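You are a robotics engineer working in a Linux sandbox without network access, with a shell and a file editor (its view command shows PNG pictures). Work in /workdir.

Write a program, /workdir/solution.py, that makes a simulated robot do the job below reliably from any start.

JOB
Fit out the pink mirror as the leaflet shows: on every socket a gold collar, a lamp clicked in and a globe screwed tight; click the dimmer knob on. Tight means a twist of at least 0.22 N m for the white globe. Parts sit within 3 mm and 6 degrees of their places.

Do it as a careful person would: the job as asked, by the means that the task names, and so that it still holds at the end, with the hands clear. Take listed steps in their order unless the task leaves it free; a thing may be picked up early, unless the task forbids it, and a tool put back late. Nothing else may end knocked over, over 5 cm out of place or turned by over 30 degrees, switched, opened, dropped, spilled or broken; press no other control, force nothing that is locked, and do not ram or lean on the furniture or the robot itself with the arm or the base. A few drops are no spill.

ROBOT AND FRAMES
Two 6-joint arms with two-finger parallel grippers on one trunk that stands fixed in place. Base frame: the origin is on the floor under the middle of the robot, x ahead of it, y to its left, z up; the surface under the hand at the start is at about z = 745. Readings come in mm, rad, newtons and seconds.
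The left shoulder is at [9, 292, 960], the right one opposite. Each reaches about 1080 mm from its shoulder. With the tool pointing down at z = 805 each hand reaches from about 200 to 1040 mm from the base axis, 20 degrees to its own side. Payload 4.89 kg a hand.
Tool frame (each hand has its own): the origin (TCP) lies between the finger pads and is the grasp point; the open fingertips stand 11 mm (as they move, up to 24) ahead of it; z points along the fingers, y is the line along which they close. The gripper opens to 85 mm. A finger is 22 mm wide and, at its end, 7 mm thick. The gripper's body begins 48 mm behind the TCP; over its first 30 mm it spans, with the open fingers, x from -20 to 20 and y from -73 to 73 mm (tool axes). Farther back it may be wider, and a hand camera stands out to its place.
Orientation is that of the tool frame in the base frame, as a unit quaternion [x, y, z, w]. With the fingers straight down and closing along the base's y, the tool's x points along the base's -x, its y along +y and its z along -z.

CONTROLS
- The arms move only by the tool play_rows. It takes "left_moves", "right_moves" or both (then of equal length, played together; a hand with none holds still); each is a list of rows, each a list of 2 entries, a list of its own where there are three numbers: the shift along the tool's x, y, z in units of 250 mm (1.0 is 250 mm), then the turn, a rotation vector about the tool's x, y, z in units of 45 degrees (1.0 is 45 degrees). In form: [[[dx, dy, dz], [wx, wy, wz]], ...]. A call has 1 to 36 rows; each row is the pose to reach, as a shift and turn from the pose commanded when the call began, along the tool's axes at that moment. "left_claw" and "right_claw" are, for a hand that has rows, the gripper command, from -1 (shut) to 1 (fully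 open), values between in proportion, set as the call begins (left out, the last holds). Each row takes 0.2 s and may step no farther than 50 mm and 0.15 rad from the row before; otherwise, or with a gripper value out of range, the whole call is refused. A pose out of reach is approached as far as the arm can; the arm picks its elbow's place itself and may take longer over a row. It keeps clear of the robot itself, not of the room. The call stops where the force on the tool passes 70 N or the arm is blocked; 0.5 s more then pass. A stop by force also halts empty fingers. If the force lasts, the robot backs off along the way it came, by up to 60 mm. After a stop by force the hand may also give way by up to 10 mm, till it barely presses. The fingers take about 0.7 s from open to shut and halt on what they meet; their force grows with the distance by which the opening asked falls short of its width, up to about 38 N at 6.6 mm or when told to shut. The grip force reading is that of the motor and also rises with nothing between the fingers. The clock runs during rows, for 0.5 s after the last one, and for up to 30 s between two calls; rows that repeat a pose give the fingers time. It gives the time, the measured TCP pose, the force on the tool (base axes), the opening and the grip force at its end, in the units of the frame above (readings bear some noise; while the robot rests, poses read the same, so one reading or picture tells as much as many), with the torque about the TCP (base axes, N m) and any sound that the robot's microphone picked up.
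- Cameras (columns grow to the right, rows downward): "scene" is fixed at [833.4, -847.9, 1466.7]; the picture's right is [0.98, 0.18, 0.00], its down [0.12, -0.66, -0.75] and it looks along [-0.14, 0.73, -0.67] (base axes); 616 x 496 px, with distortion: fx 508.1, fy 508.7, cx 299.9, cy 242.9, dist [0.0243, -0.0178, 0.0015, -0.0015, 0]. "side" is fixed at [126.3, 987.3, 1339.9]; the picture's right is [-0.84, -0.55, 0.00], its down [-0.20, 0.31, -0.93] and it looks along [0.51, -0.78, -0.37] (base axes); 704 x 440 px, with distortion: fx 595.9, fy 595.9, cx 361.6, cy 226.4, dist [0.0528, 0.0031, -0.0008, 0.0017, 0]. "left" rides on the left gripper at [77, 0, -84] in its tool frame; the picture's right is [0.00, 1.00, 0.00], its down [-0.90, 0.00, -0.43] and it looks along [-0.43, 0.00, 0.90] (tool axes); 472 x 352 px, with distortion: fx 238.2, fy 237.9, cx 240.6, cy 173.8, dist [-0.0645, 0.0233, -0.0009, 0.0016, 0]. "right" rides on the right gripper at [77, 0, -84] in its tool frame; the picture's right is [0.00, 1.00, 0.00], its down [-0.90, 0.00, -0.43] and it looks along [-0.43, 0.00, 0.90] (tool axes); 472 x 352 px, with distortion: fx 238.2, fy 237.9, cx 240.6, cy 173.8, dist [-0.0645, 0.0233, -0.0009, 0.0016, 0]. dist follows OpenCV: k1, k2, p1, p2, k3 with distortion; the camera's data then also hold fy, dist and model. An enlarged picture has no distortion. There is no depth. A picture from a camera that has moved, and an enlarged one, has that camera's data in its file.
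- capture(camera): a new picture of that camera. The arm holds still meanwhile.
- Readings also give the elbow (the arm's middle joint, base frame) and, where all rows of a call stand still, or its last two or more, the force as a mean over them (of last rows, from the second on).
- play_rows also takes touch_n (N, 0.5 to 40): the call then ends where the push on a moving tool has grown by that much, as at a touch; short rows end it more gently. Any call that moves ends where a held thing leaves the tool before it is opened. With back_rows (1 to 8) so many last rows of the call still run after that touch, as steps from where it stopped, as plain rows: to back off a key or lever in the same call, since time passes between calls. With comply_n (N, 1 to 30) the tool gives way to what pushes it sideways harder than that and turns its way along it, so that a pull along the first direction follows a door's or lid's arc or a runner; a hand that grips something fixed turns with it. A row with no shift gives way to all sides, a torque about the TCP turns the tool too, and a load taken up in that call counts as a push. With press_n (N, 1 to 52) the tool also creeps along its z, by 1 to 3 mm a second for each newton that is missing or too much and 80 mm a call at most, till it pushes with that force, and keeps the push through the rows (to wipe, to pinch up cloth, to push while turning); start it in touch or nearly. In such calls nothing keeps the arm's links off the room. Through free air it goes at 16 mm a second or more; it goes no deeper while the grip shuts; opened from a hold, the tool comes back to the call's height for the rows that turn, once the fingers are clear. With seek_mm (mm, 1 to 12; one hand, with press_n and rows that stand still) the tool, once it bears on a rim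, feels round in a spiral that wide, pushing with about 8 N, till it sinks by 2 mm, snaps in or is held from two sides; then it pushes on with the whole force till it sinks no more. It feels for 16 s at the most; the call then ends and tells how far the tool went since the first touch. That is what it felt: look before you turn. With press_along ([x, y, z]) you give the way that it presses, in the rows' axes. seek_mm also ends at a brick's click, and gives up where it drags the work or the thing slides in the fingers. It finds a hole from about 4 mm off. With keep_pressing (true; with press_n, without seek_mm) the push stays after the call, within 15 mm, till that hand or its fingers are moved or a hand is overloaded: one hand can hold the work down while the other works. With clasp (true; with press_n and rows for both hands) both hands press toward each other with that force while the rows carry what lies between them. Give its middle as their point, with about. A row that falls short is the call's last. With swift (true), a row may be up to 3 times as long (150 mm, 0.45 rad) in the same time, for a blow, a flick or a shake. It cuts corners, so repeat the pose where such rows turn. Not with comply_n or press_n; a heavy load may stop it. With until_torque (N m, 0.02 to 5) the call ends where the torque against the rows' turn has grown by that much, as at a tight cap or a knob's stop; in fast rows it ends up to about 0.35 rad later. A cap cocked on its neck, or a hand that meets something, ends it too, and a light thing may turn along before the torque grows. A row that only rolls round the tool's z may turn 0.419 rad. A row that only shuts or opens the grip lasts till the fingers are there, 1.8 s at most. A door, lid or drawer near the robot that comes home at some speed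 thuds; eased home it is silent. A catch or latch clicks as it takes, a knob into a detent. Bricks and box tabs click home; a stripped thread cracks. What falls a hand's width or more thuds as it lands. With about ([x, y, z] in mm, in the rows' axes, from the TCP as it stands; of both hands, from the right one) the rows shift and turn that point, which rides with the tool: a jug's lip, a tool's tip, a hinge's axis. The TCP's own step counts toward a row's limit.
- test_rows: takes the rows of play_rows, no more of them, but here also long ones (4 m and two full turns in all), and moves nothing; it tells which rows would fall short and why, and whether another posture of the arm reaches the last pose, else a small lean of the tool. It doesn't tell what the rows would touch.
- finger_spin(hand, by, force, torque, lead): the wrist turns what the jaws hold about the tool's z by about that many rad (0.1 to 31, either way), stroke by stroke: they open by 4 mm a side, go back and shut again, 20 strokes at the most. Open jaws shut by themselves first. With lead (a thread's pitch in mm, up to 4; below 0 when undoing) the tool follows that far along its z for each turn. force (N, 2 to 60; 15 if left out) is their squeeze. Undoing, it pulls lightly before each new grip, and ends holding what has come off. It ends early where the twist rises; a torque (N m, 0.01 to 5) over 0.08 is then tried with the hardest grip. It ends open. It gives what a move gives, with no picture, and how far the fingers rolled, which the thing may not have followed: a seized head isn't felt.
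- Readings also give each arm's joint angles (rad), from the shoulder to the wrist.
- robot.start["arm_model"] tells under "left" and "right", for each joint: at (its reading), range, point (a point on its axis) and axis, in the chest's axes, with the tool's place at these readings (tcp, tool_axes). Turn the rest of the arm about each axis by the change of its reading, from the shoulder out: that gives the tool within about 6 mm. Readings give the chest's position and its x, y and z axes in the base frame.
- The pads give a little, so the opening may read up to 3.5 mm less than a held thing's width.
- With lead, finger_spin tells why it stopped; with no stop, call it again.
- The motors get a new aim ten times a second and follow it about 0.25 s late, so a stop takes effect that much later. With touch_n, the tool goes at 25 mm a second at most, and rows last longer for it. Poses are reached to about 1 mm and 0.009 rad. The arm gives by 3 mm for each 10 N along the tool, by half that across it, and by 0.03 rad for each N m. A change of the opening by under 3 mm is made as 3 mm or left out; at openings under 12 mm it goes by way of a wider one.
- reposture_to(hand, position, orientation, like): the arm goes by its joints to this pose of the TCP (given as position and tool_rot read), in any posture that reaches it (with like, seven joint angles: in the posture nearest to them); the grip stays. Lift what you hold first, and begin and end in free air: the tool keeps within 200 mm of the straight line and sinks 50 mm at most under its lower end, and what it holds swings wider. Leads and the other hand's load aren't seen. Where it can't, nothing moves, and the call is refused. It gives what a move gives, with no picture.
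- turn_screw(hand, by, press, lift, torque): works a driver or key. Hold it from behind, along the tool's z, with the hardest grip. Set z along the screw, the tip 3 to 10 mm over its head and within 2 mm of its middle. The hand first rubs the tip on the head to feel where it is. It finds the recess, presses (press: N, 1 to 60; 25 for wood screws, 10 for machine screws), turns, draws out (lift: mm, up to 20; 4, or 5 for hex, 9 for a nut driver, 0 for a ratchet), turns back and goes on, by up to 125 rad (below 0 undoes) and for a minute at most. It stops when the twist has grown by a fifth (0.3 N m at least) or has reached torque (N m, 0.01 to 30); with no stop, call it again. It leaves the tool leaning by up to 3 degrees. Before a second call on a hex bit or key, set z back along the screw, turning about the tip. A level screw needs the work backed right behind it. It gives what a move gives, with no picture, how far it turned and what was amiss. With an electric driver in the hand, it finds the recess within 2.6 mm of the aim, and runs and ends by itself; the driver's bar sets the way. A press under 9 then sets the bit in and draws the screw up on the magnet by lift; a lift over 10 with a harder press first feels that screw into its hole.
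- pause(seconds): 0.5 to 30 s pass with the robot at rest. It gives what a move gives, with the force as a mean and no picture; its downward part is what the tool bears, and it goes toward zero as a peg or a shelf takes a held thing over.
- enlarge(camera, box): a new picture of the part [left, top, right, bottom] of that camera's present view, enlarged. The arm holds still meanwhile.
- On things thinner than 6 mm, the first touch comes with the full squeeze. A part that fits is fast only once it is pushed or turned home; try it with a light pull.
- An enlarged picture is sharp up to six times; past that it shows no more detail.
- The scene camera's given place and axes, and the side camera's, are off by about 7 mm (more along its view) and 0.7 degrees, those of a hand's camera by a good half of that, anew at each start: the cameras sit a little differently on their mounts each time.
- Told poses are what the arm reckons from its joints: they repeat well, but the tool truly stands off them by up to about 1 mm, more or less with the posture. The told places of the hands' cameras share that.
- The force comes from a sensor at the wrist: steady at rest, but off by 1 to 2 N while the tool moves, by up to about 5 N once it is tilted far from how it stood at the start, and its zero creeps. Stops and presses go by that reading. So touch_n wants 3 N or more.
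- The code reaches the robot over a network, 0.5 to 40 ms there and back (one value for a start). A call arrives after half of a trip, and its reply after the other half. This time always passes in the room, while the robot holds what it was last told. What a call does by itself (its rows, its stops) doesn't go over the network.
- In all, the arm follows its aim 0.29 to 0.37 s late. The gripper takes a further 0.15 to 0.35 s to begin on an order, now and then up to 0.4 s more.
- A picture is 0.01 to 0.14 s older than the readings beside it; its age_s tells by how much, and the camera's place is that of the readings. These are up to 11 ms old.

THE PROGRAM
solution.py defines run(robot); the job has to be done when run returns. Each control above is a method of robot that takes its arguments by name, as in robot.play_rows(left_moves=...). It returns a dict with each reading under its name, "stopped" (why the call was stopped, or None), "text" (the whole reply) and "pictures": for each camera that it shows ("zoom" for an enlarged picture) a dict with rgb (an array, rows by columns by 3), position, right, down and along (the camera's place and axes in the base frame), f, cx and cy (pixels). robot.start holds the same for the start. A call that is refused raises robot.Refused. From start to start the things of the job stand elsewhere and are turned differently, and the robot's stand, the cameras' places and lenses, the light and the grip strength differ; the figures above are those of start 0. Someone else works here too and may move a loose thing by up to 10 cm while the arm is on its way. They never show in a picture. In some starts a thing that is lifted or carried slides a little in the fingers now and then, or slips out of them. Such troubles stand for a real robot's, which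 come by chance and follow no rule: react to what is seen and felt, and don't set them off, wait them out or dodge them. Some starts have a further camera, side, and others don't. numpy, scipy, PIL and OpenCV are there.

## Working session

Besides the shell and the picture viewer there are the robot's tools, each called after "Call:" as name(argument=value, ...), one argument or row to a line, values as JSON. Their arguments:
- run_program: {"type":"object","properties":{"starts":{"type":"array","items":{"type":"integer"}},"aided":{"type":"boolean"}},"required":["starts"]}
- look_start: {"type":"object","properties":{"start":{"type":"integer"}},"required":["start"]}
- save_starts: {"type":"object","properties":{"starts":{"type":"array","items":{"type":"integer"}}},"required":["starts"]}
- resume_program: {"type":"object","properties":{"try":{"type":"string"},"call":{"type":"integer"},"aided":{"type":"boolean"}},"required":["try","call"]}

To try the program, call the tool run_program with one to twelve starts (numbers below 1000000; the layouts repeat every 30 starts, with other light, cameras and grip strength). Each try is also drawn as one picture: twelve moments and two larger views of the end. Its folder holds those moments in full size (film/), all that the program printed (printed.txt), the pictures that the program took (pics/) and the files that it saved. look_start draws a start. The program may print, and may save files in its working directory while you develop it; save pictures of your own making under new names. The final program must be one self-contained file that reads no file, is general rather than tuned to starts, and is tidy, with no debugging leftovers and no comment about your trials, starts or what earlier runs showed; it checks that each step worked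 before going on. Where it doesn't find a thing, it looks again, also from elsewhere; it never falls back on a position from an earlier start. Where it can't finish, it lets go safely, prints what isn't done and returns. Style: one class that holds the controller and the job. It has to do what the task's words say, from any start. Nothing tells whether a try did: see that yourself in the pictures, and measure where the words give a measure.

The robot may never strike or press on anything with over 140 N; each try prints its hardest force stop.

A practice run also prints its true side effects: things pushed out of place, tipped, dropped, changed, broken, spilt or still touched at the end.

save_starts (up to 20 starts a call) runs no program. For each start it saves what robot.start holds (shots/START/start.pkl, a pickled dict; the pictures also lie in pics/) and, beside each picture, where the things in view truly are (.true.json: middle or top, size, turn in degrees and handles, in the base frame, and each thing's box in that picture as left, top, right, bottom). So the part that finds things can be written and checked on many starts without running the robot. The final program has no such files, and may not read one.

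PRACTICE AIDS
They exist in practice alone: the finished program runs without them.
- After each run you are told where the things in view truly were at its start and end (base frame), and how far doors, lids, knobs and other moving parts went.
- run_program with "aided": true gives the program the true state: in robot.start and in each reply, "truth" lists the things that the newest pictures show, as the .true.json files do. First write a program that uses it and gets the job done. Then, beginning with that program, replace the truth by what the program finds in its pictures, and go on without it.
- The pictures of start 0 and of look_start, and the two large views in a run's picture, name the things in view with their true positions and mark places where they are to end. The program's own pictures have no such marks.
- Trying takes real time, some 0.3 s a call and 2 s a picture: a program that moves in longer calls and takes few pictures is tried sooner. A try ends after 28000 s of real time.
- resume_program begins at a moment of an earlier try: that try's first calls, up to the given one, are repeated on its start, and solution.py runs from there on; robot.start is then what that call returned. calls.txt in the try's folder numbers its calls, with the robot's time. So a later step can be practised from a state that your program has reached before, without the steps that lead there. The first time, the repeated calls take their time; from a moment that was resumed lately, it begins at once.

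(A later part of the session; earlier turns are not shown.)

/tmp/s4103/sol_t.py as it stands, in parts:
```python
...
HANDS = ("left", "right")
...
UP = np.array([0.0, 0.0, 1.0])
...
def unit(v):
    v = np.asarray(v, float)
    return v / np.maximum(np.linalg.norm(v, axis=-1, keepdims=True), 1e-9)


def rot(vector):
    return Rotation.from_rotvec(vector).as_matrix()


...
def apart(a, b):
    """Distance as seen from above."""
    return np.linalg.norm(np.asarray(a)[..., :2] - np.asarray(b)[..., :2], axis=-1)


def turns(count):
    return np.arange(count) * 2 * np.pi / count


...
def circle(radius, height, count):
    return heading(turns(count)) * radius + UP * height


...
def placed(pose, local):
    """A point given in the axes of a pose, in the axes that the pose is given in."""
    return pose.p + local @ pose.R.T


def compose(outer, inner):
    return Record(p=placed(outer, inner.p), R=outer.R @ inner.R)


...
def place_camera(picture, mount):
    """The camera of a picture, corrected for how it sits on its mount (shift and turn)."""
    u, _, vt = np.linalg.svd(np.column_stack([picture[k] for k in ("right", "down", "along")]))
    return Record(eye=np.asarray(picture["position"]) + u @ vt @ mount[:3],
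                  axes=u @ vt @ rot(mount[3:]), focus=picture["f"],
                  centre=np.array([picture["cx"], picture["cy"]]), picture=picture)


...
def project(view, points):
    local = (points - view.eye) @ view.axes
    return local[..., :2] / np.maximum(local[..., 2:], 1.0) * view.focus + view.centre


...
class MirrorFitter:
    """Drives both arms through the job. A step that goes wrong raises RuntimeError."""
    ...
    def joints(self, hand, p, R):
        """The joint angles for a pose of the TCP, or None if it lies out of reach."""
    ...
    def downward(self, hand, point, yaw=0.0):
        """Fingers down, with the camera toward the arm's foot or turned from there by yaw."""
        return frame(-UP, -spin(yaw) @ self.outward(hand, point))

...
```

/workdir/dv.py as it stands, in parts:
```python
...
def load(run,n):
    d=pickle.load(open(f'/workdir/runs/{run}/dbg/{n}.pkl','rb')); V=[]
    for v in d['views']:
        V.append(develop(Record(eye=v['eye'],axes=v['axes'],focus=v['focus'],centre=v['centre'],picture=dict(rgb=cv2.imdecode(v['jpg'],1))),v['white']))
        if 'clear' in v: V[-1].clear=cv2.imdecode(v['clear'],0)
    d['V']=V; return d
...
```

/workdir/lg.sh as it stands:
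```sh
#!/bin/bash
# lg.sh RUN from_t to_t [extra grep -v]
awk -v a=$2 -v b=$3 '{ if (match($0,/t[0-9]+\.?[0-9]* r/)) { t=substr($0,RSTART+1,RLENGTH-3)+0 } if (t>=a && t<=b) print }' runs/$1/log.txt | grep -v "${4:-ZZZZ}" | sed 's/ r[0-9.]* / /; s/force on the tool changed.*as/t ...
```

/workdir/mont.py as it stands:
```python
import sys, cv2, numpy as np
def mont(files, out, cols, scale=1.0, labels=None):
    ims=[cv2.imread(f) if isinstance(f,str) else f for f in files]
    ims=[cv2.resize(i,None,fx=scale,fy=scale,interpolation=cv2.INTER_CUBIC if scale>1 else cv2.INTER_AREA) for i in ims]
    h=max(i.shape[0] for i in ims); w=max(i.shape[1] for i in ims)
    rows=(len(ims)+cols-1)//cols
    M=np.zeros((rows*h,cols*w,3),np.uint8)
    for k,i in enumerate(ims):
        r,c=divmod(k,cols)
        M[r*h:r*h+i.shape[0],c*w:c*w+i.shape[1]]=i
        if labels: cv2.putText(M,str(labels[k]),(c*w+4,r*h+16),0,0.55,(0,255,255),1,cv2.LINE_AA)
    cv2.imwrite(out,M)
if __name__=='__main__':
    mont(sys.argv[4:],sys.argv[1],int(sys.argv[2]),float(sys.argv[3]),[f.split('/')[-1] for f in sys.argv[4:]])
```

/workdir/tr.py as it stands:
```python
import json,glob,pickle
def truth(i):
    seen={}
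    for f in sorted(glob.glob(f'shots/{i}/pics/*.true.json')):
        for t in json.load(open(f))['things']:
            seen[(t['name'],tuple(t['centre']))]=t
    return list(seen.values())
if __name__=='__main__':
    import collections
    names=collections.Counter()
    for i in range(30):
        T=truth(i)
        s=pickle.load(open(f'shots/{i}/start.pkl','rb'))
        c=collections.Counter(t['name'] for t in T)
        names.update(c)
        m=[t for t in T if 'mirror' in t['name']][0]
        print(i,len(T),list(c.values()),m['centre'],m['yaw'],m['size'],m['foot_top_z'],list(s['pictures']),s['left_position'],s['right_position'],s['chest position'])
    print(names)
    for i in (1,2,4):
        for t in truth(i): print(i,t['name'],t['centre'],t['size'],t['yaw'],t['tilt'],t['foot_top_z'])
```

```bash
cd /workdir; grep '^@' runs/017_start43/log.txt | grep -v 'held\|middle' | cut -c1-170 | sed -n 1,90p
```

```text
@t27 r40 cal left [ 1.1  3.1 -7.5] [0.3 0.3 0. ] 753.5 [606.5  60.2 753.5] 0.6569613182028496
@t50 r76 cal right [-1.3  3.9 -7.2] [-0.4 -0.3 -0.1] 753.5 [605.   60.5 753.5] 0.1619989640634239
@t83 r126 fit_one collar vacant [0, 1, 2, 3, 4, 5] known 6 ck 83.3
@t92 r137 pick collar [654.1 276.3 759.3] tilt 0 right fit cost -0.3 lean 0 open 54 place 1
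@t98 r148 TROUBLE RuntimeError the right hand did not get the collar
@t100 r154 fit_one collar vacant [0, 1, 2, 3, 4, 5] known 6 ck 100.1
@t105 r162 pick collar [756.6 166.4 758.8] tilt 0 left fit cost 1.2 lean 0 open 54 place 1
@t119 r180 install left 1 ck 118.6
@t128 r199 DONE
@t128 r199 fit_one collar vacant [0, 2, 3, 4, 5] known 6 ck 127.9
@t134 r208 pick collar [751.3 357.9 760. ] tilt 0 left fit cost -0.3 lean 0 open 54 place 0
@t142 r220 install left 0 ck 141.8
@t151 r238 DONE
@t151 r238 fit_one collar vacant [2, 3, 4, 5] known 5 ck 150.9
@t155 r245 pick collar [656.1 333.3 760.1] tilt 9 left fit cost 1.9 lean 9 open 54 place 3
@t165 r259 install left 3 ck 164.6
@t168 r266 SLID
@t174 r277 DONE
@t174 r277 fit_one collar vacant [2, 4, 5] known 4 ck 173.5
@t178 r284 pick collar [743.8 261.5 760. ] tilt 0 left fit cost -0.3 lean 0 open 54 place 2
@t187 r297 install left 2 ck 186.6
@t195 r313 DONE
@t195 r313 fit_one collar vacant [4, 5] known 3 ck 194.7
@t204 r325 pick collar [586.4 371.3 759.9] tilt 0 left fit cost -0.1 lean 0 open 54 place 5
@t218 r344 install left 5 ck 217.6
@t227 r363 DONE
@t227 r363 fit_one collar vacant [4] known 2 ck 226.9
@t233 r372 pick collar [716.2 448.1 757. ] tilt 20 left fit cost 2.5 lean 20 open 54 place 4
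@t241 r385 install left 4 ck 241.1
@t250 r405 DONE
@t250 r405 fit_one lamp vacant [0, 1, 2, 3, 4, 5] known 6 ck 250.2
@t255 r412 pick lamp [621.9 424.8 760.4] tilt 91 left pass cost -0.1 lean 0 open 28 place 1
@t275 r443 install right 1 ck 275.1
@t291 r473 DONE
@t291 r473 fit_one lamp vacant [0, 2, 3, 4, 5] known 5 ck 291.1
@t301 r485 pick lamp [802.5 311.7 752.8] tilt 115 left pass cost 2.9 lean 0 open 28 place 0
@t322 r519 install right 0 ck 321.7
@t338 r550 DONE
@t338 r550 fit_one lamp vacant [2, 3, 4, 5] known 4 ck 338.3
@t344 r557 TROUBLE RuntimeError the right hand fell short of its goal
@t346 r559 TROUBLE RuntimeError the right hand fell short of its goal
@t346 r559 fit_one lamp vacant [2, 3, 4, 5] known 4 ck 345.7
@t348 r562 TROUBLE RuntimeError the right hand fell short of its goal
@t350 r564 fit_one lamp vacant [2, 3, 4, 5] known 4 ck 350.0
@t358 r573 pick lamp [491.  329.2 762.4] tilt 95 left shift cost 2.7 lean 0 open 48 place None
@t374 r593 fit_one lamp vacant [2, 3, 4, 5] known 4 ck 374.2
@t383 r603 pick lamp [424.6 340.7 750. ] tilt 95 right pass cost 1.8 lean 0 open 28 place 3
@t390 r608 TROUBLE RuntimeError the right hand was stopped: stopped in row 6 (left hand): the force on the tool passed its limit at 76 N (the readings are from after the 
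@t393 r611 fit_one lamp vacant [2, 3, 4, 5] known 4 ck 392.6
@t399 r618 pick lamp [424.3 340.2 751.3] tilt 94 right pass cost 0.3 lean 0 open 28 place 3
@t402 r620 TROUBLE RuntimeError the right hand was stopped: stopped in row 8 (right hand): the force on the tool passed its limit at 72 N (the readings are from after the
@t404 r622 TROUBLE RuntimeError the right hand was stopped: stopped in row 1 (left hand): the arm was blocked (hand on the other arm); the commanded pose is now the measu
@t404 r622 fit_one lamp vacant [2, 3, 4, 5] known 4 ck 403.5
@t408 r626 TROUBLE RuntimeError the right hand fell short of its goal
@t410 r627 fit_one lamp vacant [2, 3, 4, 5] known 4 ck 409.7
@t414 r632 pick lamp [424.4 340.4 750.2] tilt 93 right pass cost 1.9 lean 0 open 28 place 3
@t420 r637 TROUBLE RuntimeError the right hand was stopped: stopped in row 21 (left hand): the force on the tool passed its limit at 77 N (the readings are from after the
@t422 r639 TROUBLE RuntimeError the right hand fell short of its goal
@t422 r639 fit_one lamp vacant [2, 3, 4, 5] known 4 ck 421.5
@t430 r648 TROUBLE RuntimeError the right hand fell short of its goal
@t431 r650 TROUBLE RuntimeError the right hand fell short of its goal
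@t431 r650 fit_one lamp vacant [2, 3, 4, 5] known 4 ck 431.4
@t434 r652 TROUBLE RuntimeError the right hand fell short of its goal
@t434 r652 fit_one lamp vacant [2, 3, 4, 5] known 4 ck 434.0
@t438 r658 pick lamp [424.6 340.5 750.4] tilt 95 right pass cost 0.4 lean 0 open 28 place 3
@t446 r664 TROUBLE RuntimeError the right hand was stopped: stopped in row 7 (left hand): the force on the tool passed its limit at 70 N (the readings are from after the 
@t448 r667 fit_one lamp vacant [2, 3, 4, 5] known 4 ck 447.9
@t454 r673 TROUBLE RuntimeError the right hand fell short of its goal
@t456 r675 fit_one lamp vacant [2, 3, 4, 5] known 4 ck 456.0
@t460 r680 pick lamp [566.5 233.4 760.1] tilt 92 right shift cost 4.2 lean 0 open 48 place None
@t476 r702 fit_one lamp vacant [2, 3, 4, 5] known 4 ck 475.9
@t485 r711 pick lamp [424.5 229.6 751.6] tilt 95 right pass cost 2.2 lean 0 open 28 place 3
@t511 r746 install left 3 ck 511.2
@t529 r777 DONE
@t529 r777 fit_one lamp vacant [2, 4, 5] known 3 ck 529.1
@t540 r789 pick lamp [424.7 341.  749.4] tilt 100 right pass cost 0.7 lean 0 open 28 place 2
@t546 r796 TROUBLE RuntimeError the right hand was stopped: stopped in row 25 (left hand): the force on the tool passed its limit at 74 N (the readings are from after the
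@t548 r798 fit_one lamp vacant [2, 4, 5] known 3 ck 547.9
@t556 r807 TROUBLE RuntimeError the right hand fell short of its goal
@t558 r809 fit_one lamp vacant [2, 4, 5] known 3 ck 557.7
@t567 r818 pick lamp [539.4 456.8 757.5] tilt 82 left shift cost 2.2 lean 0 open 28 place None
@t574 r826 TROUBLE RuntimeError the left hand did not get the lamp
@t578 r829 fit_one lamp vacant [2, 4, 5] known 3 ck 577.7
@t582 r835 pick lamp [540.3 456.6 753.1] tilt 88 left shift cost 10.7 lean 24 open 21 place None
@t590 r845 TROUBLE RuntimeError the left hand did not get the lamp
@t592 r849 fit_one lamp vacant [2, 4, 5] known 3 ck 592.4
@t597 r855 pick lamp [541.5 454.5 751.7] tilt 85 left pass cost 65.1 lean 0 open 28 place 2
@t602 r863 TROUBLE RuntimeError the fingers met something beside the lamp
@t604 r866 fit_one lamp vacant [2, 4, 5] known 3 ck 604.4
@t696 r982 pick lamp [424.6 340.4 750.4] tilt 94 right pass cost 0.3 lean 0 open 28 place 2
```

View /workdir/runs/017_start43/film.png

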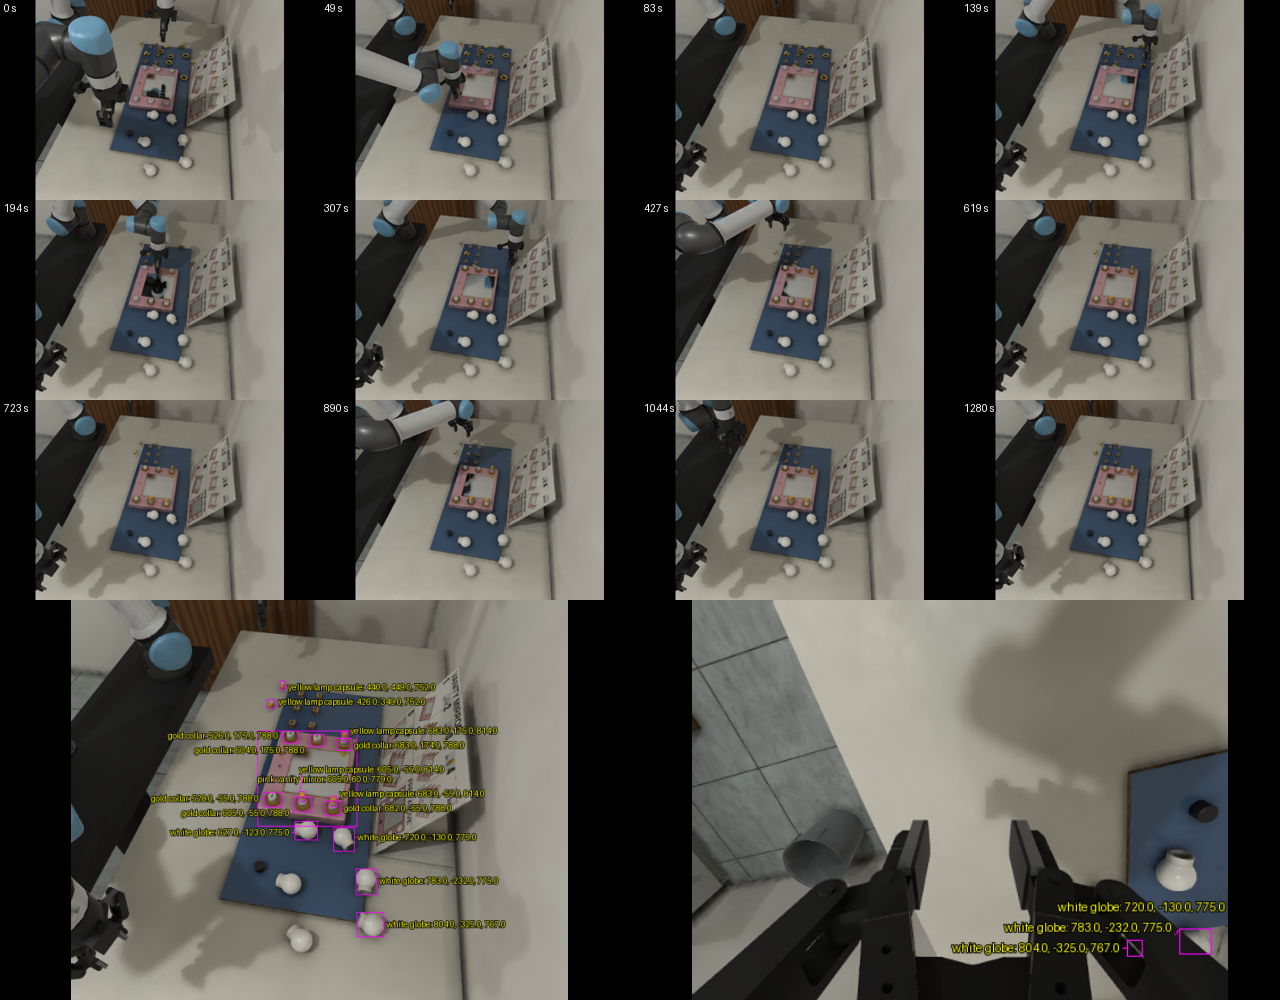

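```bash
cd /workdir; python3 - <<'E'
from t_det import *
s=pickle.load(open('shots/0/start.pkl','rb')); j=MirrorFitter(Record(start=s))
for h in HANDS:
    a=j.arms[h]; print(h); 
    for k in range(7): print(k,a.rest[k].round(2),a.limits[k].round(2),a.pivots[k],a.axes[k].round(2))
    print(a.tool.p)
ims=[]
import glob
for i in range(30):
    s=pickle.load(open(f'shots/{i}/start.pkl','rb'))
    if 'side' in s['pictures']: ims.append(cv2.resize(s['pictures']['side']['rgb'][:,:,::-1],(470,294)))
    j=MirrorFitter(Record(start=s)); print(i,j.arms['left'].pivots[0],j.arms['right'].pivots[0],end=' | ')
mont(ims[:16],'v/b.png',4,1)
ims=[cv2.resize(pickle.load(open(f'shots/{i}/start.pkl','rb'))['pictures']['scene']['rgb'][:,:,::-1],(316,254)) for i in range(30)]
mont(ims,'v/a.png',6,1)
E
./lg.sh 017_start43 338 393 | head -50
```

```text
left
0 0.38 [-3.  3.] [ 60.  419.9 960.1] [ 0.  0. -1.]
1 0.24 [-1.7  1.9] [  8.9 291.7 960.1] [0.4 0.9 0. ]
2 0.0 [0. 0.] [  8.9 291.7 960.1] [0. 0. 0.]
3 1.51 [0.  2.9] [ 150.5  376.3 1373.1] [0.4 0.9 0. ]
4 1.75 [-1.1  4.8] [ 509.1  233.5 1305. ] [-0.4 -0.9  0. ]
5 1.57 [-3.  3.] [ 462.1  115.5 1305. ] [ 0.9 -0.4  0. ]
6 0.38 [-3.  3.] [ 555.    78.4 1205. ] [0. 0. 1.]
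[ 555.    78.4 1062.9]
right
0 -0.08 [-3.  3.] [  60.  -420.1  960.1] [0. 0. 1.]
1 -0.1 [-1.7  1.9] [  70.9 -282.5  960.1] [0.1 1.  0. ]
2 0.0 [0. 0.] [  70.9 -282.5  960.1] [0. 0. 0.]
3 1.98 [0.  2.9] [  19.8 -409.9 1383.1] [0.1 1.  0. ]
4 1.88 [-1.1  4.8] [ 391.5 -439.2 1262.2] [-0.1 -1.   0. ]
5 1.57 [-3.  3.] [ 401.5 -312.6 1262.2] [-1.   0.1 -0. ]
6 -0.08 [-3.  3.] [ 501.2 -320.5 1162.2] [ 0. -0. -1.]
[ 501.3 -320.5 1020.2]
0 [ 60.  419.9 960.1] [  60.  -420.1  960.1] | 1 [ 60.2 420.  960. ] [  60.2 -420.   960. ] | 2 [ 60.1 419.8 960. ] [  60.1 -420.2  960. ] | 3 [ 60.  420.  960.1] [  60.  -420.   960.1] | 4 [ 59.9 420.  960.1] [  59.9 -420.   960.1] | 5 [ 60.1 420.1 959.8] [  60.1 -419.9  959.8] | 6 [ 59.9 419.9 960. ] [  59.9 -420.1  960. ] | 7 [ 60.  420.  959.9] [  60.  -420.   959.9] | 8 [ 60.1 419.9 960.1] [  60.1 -420.1  960.1] | 9 [ 60.1 420.1 960.1] [  60.1 -419.9  960.1] | 10 [ 60.1 420.1 960.1] [  60.1 -419.9  960.1] | 11 [ 59.9 419.9 960. ] [  59.9 -420.1  960. ] | 12 [ 60.1 420.  960. ] [  60.1 -420.   960. ] | 13 [ 60.  420.  959.9] [  60.  -420.   959.9] | 14 [ 59.9 420.2 960.2] [  59.9 -419.8  960.2] | 15 [ 60.  420.1 960. ] [  60.  -419.9  960. ] | 16 [ 60.  420.1 960. ] [  60.  -419.9  960. ] | 17 [ 60.  420.1 960. ] [  60.  -419.9  960. ] | 18 [ 60. 420. 960.] [  60. -420.  960.] | 19 [ 59.9 420.1 959.9] [  59.9 -419.9  959.9] | 20 [ 60.  419.7 959.9] [  60.  -420.3  959.9] | 21 [ 60.  420.1 960. ] [  60.  -419.9  960. ] | 22 [ 60.  420.2 960. ] [  60.  -419.8  960. ] | 23 [ 59.9 420.  960. ] [  59.9 -420.   960. ] | 24 [ 60. 420. 960.] [  60. -420.  960.] | 25 [ 60.  420.1 960.1] [  60.  -419.9  960.1] | 26 [ 60.2 419.9 959.9] [  60.2 -420.1  959.9] | 27 [ 60.  420.  960.1] [  60.  -420.   960.1] | 28 [ 59.9 419.9 960. ] [  59.9 -420.1  960. ]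 | 29 [ 60.1 419.8 960.1] [  60.1 -420.2  960.1] |  #249 t338.3 let_go<click_in r n2 p[683.1 176.0 876.3] F[-0.2 0.5 -0.2] T-0.01 w32.5/0 q0.77 
@t338 DONE
@t338 fit_one lamp vacant [2 3 4 5] known 4 ck 338.3
 #250 t342.6 travel<look_down r n17 claw=1.0 p[445.9 388.0 905.6] F[-0.3 0.6 0.5] T0.01 w85.2/0 q-0.68 
 #252 t343.9 travel<look_down r n6 claw=1.0 p[408.3 410.7 908.6] F[28.1 -17.6 -3.1] T-0.75 w85.2/0 q-0.62 ['right hand out of reach approached as far as the arm can: row 3 (row 3: the arm would meet t
@t344 TROUBLE RuntimeError the right hand fell short of its goal
 #253 t344.7 set_grip<let_go r n1 claw=1.0 p[408.5 410.8 908.5] F[27.3 -18.3 -3.0] T-0.73 w85.2/0 q-0.62 
 #254 t345.7 let_go<free_hands r n2 p[399.3 392.2 941.7] F[34.9 6.7 -14.8] T-1.42 w85.2/0 q-0.59 
@t346 TROUBLE RuntimeError the right hand fell short of its goal
@t346 fit_one lamp vacant [2 3 4 5] known 4 ck 345.7
 #255 t348.2 travel<look_down r n7 claw=1.0 p[449.7 382.8 922.2] F[-0.2 0.5 0.7] T0.02 w85.2/0 q-0.23 
@t348 TROUBLE RuntimeError the right hand fell short of its goal
 #256 t349.0 set_grip<let_go r n1 claw=1.0 p[449.7 382.9 922.2] F[-0.4 0.6 0.7] T0.02 w85.2/0 q-0.22 
 #257 t350.0 let_go<free_hands r n2 p[446.3 381.7 966.8] F[-0.1 0.3 -0.8] T0.01 w85.2/0 q-0.22 
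@t350 fit_one lamp vacant [2 3 4 5] known 4 ck 350.0
 #258 t354.9 park<travel r n19 p[383.0 -500.0 955.6] F[-0.6 0.3 0.0] T0.0 w85.2/0 q-0.42 
 #259 t357.1 travel<look_down l n8 claw=1.0 p[529.2 295.0 915.4] F[0.0 0.7 -0.4] T0.02 w85.2/0 q0.27 
 #261 t358.5 travel<look_down l n4 claw=1.0 p[503.1 381.6 915.5] F[0.7 0.4 -0.9] T0.03 w85.2/0 q0.07 
 STOCK59 l[491 329 762] 95 q0.50; h[576 261 763] 0 q0.45; h[512 405 763] 0 q0.44; h[514 260 764] 0 q0.44; h[513 333 763] 0 q0.40
@t358 pick lamp [491. 329.2 762.4] tilt 95 left shift cost 2.7 lean 0 open 48 place None
 #263 t361.3 travel<pick l n8 claw=0.13 p[493.5 337.2 828.8] F[0.3 0.1 -0.2] T0.03 w48.0/0 q-0.39 
 FIT60 pick lamp q0.68 d[-0.2 1.6 -0. ] tilt0.5
 #265 t364.0 feel<pick l n10 touch_n=5 p[493.5 338.8 780.1] F[0.2 0.4 -0.3] T0.03 w48.0/0 q-0.39 
 #266 t365.8 set_grip<close_on l n1 claw=-1.0 p[493.5 338.8 780.1] F[0.2 0.4 -0.6] T0.03 w35.2/29 q-0.39 
 #267 t366.6 pick<pick l n1 p[493.2 339.1 824.5] F[0.6 0.5 -0.9] T0.03 w35.2/30 q-0.39 
@t367 held left [ 0.3 9.5 16.1] axis [ 0.2 -57.1 5. ] blade 93
 #268 t368.4 travel<set_down l n6 p[425.3 350.4 814.8] F[0.5 0.1 -0.4] T0.02 w35.2/29 q-0.45 
 #269 t371.2 feel<set_down l n11 touch_n=5 p[426.3 351.2 771.2] F[0.5 0.0 -0.1] T0.02 w35.2/29 q-0.45 row 11 (left) touch 
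 #270 t372.0 set_down l n1 p[426.2 351.2 771.2] F[0.2 0.4 -0.4] T0.03 w35.2/30 q-0.45 
 #271 t373.2 set_grip<let_go l n1 claw=0.13 p[426.2 351.2 771.2] F[0.3 0.2 -0.5] T0.03 w48.0/0 q-0.45 
 #272 t374.2 let_go<set_down l n2 p[426.3 354.4 816.4] F[0.9 0.2 -1.0] T0.01 w48.0/0 q-0.46 
@t374 fit_one lamp vacant [2 3 4 5] known 4 ck 374.2
 #273 t376.4 park<travel l n6 p[379.5 499.6 959.4] F[0.5 0.4 -0.6] T0.02 w48.0/0 q-0.43 
 #274 t381.4 travel<look_down r n22 claw=1.0 p[468.5 368.7 906.5] F[-0.3 0.5 -0.2] T0.0 w85.2/0 q-0.68 
 #276 t383.2 travel<look_down r n6 claw=1.0 p[378.5 363.8 906.9] F[0.1 0.3 0.0] T0.01 w85.2/0 q-0.60 
 STOCK61 h[514 333 763] 0 q0.70; h[513 405 763] 0 q0.67; l[425 341 750] 95 q0.61
@t383 pick lamp [424.6 340.7 750. ] tilt 95 right pass cost 1.8 lean 0 open 28 place 3
 #278 t388.7 travel<pick r n22 claw=-0.34 p[413.0 360.0 909.5] F[-30.1 -8.7 -0.1] T2.77 w27.5/0 q2.29 
 #279 t390.4 travel<pick r n7 claw=-0.34 p[404.9 363.3 897.6] F[-1.0 0.6 0.2] T-0.01 w27.5/0 q2.61 row 6 (left) force on the tool passed its limit at 76 ['stops so far: 1 the hardest at 76 N']
@t390 TROUBLE RuntimeError the right hand was stopped: stopped in row 6 (left hand): the force on the tool passed its limit at 76 N (the readings are from after the stop) (hand on the other arm); the 
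 #280 t391.6 set_grip<let_go r n1 claw=-0.05 p[403.9 362.8 898.4] F[-5.0 -1.4 -0.1] T0.45 w40.8/0 q2.64 ['stops so far: 1 the hardest at 76 N']
 #281 t392.6 let_go<free_hands r n2 p[398.1 360.9 942.1] F[0.1 0.3 -0.5] T0.0 w40.8/0 q2.65 ['stops so far: 1 the hardest at 76 N']
@t393 fit_one lamp vacant [2 3 4 5] known 4 ck 392.6
```

View /workdir/v/a.png

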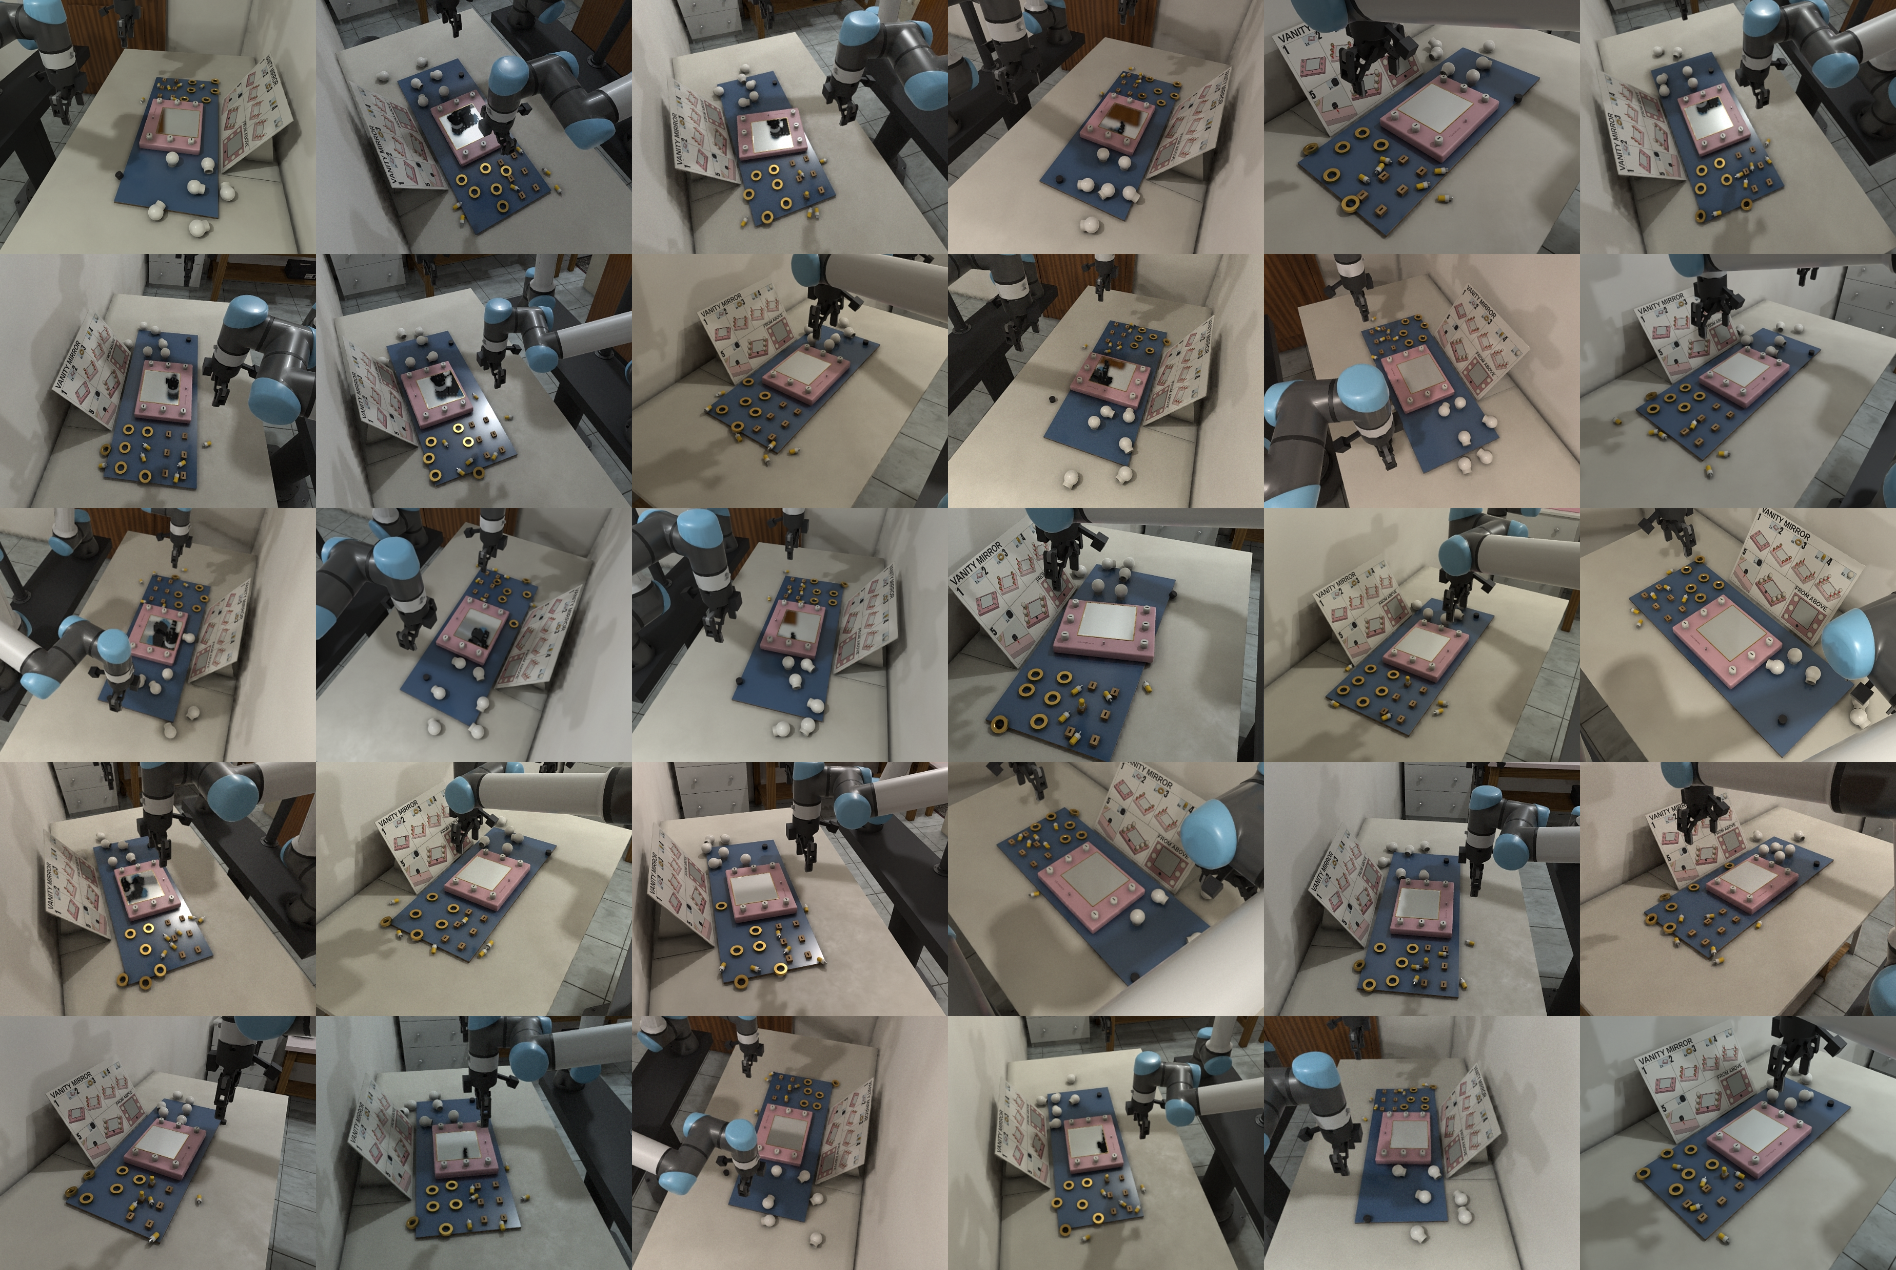

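View /workdir/v/b.png

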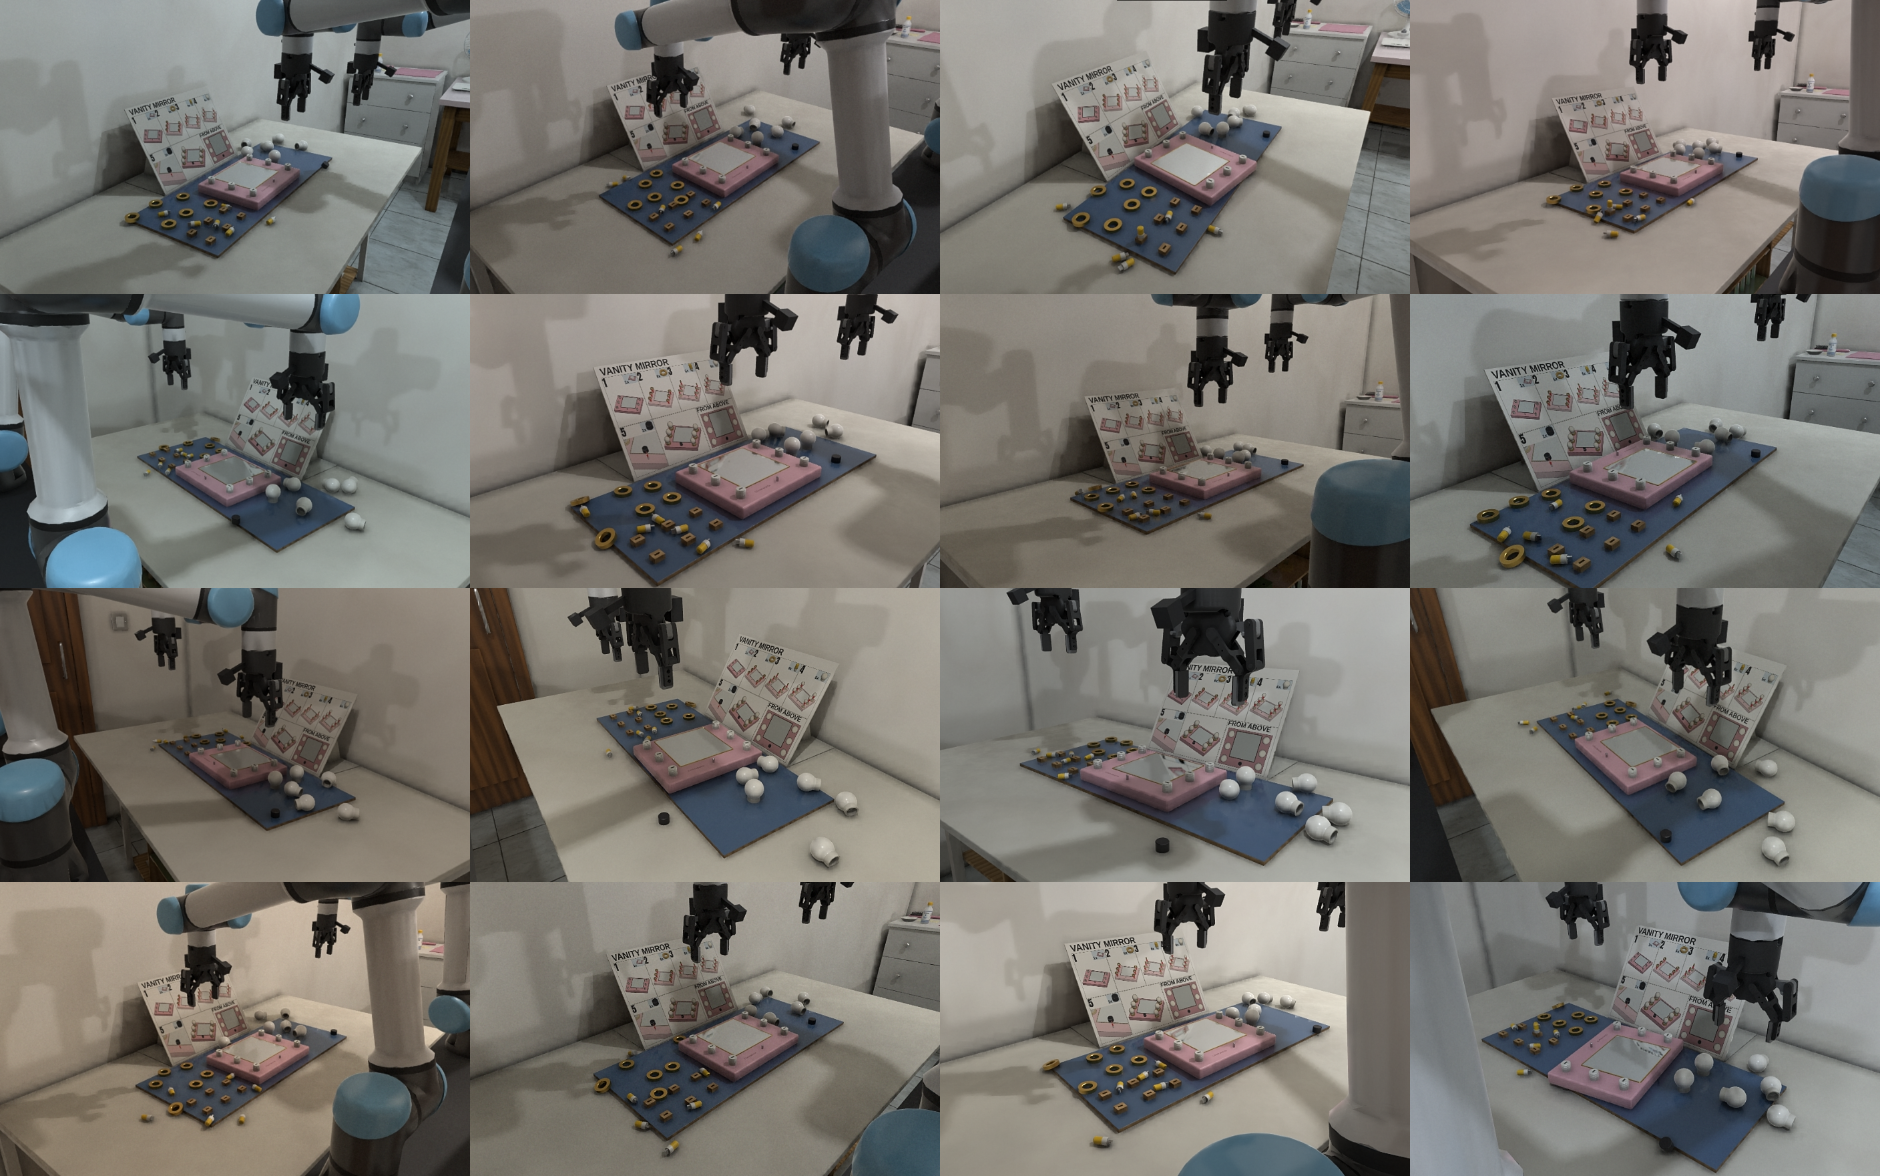

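```bash
cd /workdir; python3 - <<'E'
from t_det import *
ims=[]
for i in range(30):
    s=pickle.load(open(f'shots/{i}/start.pkl','rb'))
    if 'side' in s['pictures'] and s['pictures']['side']['position'][1]<0 and len(ims)<4:
        p=s['pictures']['side']; v=place_camera(p,np.zeros(6)); im=p['rgb'][:,:,::-1].copy()
        for x in range(0,1100,200):
            for y in range(600,2000,200):
                u=project(v,np.array([x,y,0.])).astype(int); cv2.circle(im,tuple(u),2,(0,255,0),-1); cv2.putText(im,f'{x//100},{y//100}',tuple(u+2),0,.3,(0,255,255))
        for x in range(200,1100,100):
            for y in (-700,-400,0,400,700,800):
                u=project(v,np.array([x,y,745.])).astype(int); cv2.circle(im,tuple(u),2,(0,0,255),-1); 
                if x<500: cv2.putText(im,f'{x//100},{y//100}',tuple(u+2),0,.3,(0,0,255))
        cv2.putText(im,str(i),(5,20),0,.6,(255,255,255)); ims.append(im)
mont(ims,'v/a.png',2,1.3)
E
cat > t_park.py <<'E'
from t_det import *
s=pickle.load(open('shots/0/start.pkl','rb')); j=MirrorFitter(Record(start=s))
def caps(h,p,R):
    q=j.joints(h,p,R)
    if q is None: return None
    arm=j.arms[h]; link=Record(p=np.zeros(3),R=np.eye(3)); P=[];A=[]
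    for axis,pivot,turn in zip(arm.axes,arm.pivots,rot(arm.axes*(q-arm.rest)[:,None])):
        A.append(link.R@axis); P.append(placed(link,pivot)); link=compose(link,Record(p=pivot-turn@pivot,R=turn))
    n=unit(P[1]-P[0]); T=Record(p=p,R=R); w=P[6]-R[:,2]*100
    C=[(P[0]-UP*160,P[0]+UP*20,72),(P[0],P[1]+n*15,62),(P[1],P[3]+n*131,56),(P[3]+n*146,P[3],60),(P[3],P[4],46),(P[4]-n*20,P[5],43),(P[5]+unit(P[5]-w)*15,w,43),(w-R[:,2]*20,p-R[:,2]*60,45),
       (placed(T,np.array([0,-60,-50.])),placed(T,np.array([0,60,-50.])),22),(placed(T,np.array([-50,0,-90.])),placed(T,np.array([85,0,-90.])),28),(placed(T,np.array([0,-45,10.])),placed(T,np.array([0,45,10.])),15)]
    return np.vstack([np.c_[np.linspace(a,b,12),np.full(12,r)] for a,b,r in C])
def gap(a,b): return (np.linalg.norm(a[:,None,:3]-b[None,:,:3],axis=-1)-a[:,None,3]-b[None,:,3]).min()
if __name__=='__main__':
    parks=[(380,500,960),(380,700,960),(300,700,960),(450,750,960),(400,780,1000),(330,760,960),(500,700,1100)]
    P=[caps('left',np.array(p,float),j.downward('left',np.array(p,float))) for p in parks]
    print(parks)
    for xy in [(425,230),(380,250),(425,340),(380,364),(400,420),(450,390),(500,370),(600,310),(350,150)]:
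        row=np.full(len(P),999.); row0=row.copy()
        for z in (775,830,910,990):
            p=np.array([*xy,z],float)
            for yaw in turns(8):
                for lean in (0,.4,-.4):
                    R=j.downward('right',p,yaw)@rot([0,lean,0]); c=caps('right',p,R)
                    if c is not None:
                        g=[gap(c,k) for k in P]; row=np.minimum(row,g)
                        if lean==0: row0=np.minimum(row0,g)
        print(xy,'foot %.0f'%apart(p,j.arms['left'].pivots[0]),row0.round(),row.round())
E
python3 t_park.py
```

```text
[(380, 500, 960), (380, 700, 960), (300, 700, 960), (450, 750, 960), (400, 780, 1000), (330, 760, 960), (500, 700, 1100)]
(425, 230) foot 411 [81. 89. 91. 90. 88. 90. 98.] [47. 56. 58. 58. 55. 57. 64.]
(380, 250) foot 362 [65. 41. 45. 42. 41. 44. 50.] [17.  6. 12.  8.  6. 10. 17.]
(425, 340) foot 374 [-26.  71.  60.  75.  69.  61.  87.] [-58.  13.  15.  13.  13.  14.  19.]
(380, 364) foot 325 [-31.  27.  18.  32.  25.  20.  46.] [-56. -29. -28. -27. -29. -28. -22.]
(400, 420) foot 340 [-43.  53.  35.  61.  48.  37.  73.] [-46. -23. -32. -17. -27. -32.  -8.]
(450, 390) foot 391 [-25.  93.  80. 100.  89.  81. 116.] [-43.  19.  14.  24.  17.  14.  38.]
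(500, 370) foot 443 [ 21. 140. 129. 146. 136. 130. 161.] [-39.  66.  60.  71.  64.  60.  82.]
(600, 310) foot 551 [130. 240. 232. 244. 237. 233. 241.] [ 76. 165. 162. 169. 164. 162. 177.]
(350, 150) foot 396 [78. 87. 95. 84. 89. 96. 78.] [46. 59. 41. 56. 60. 66. 48.]
```

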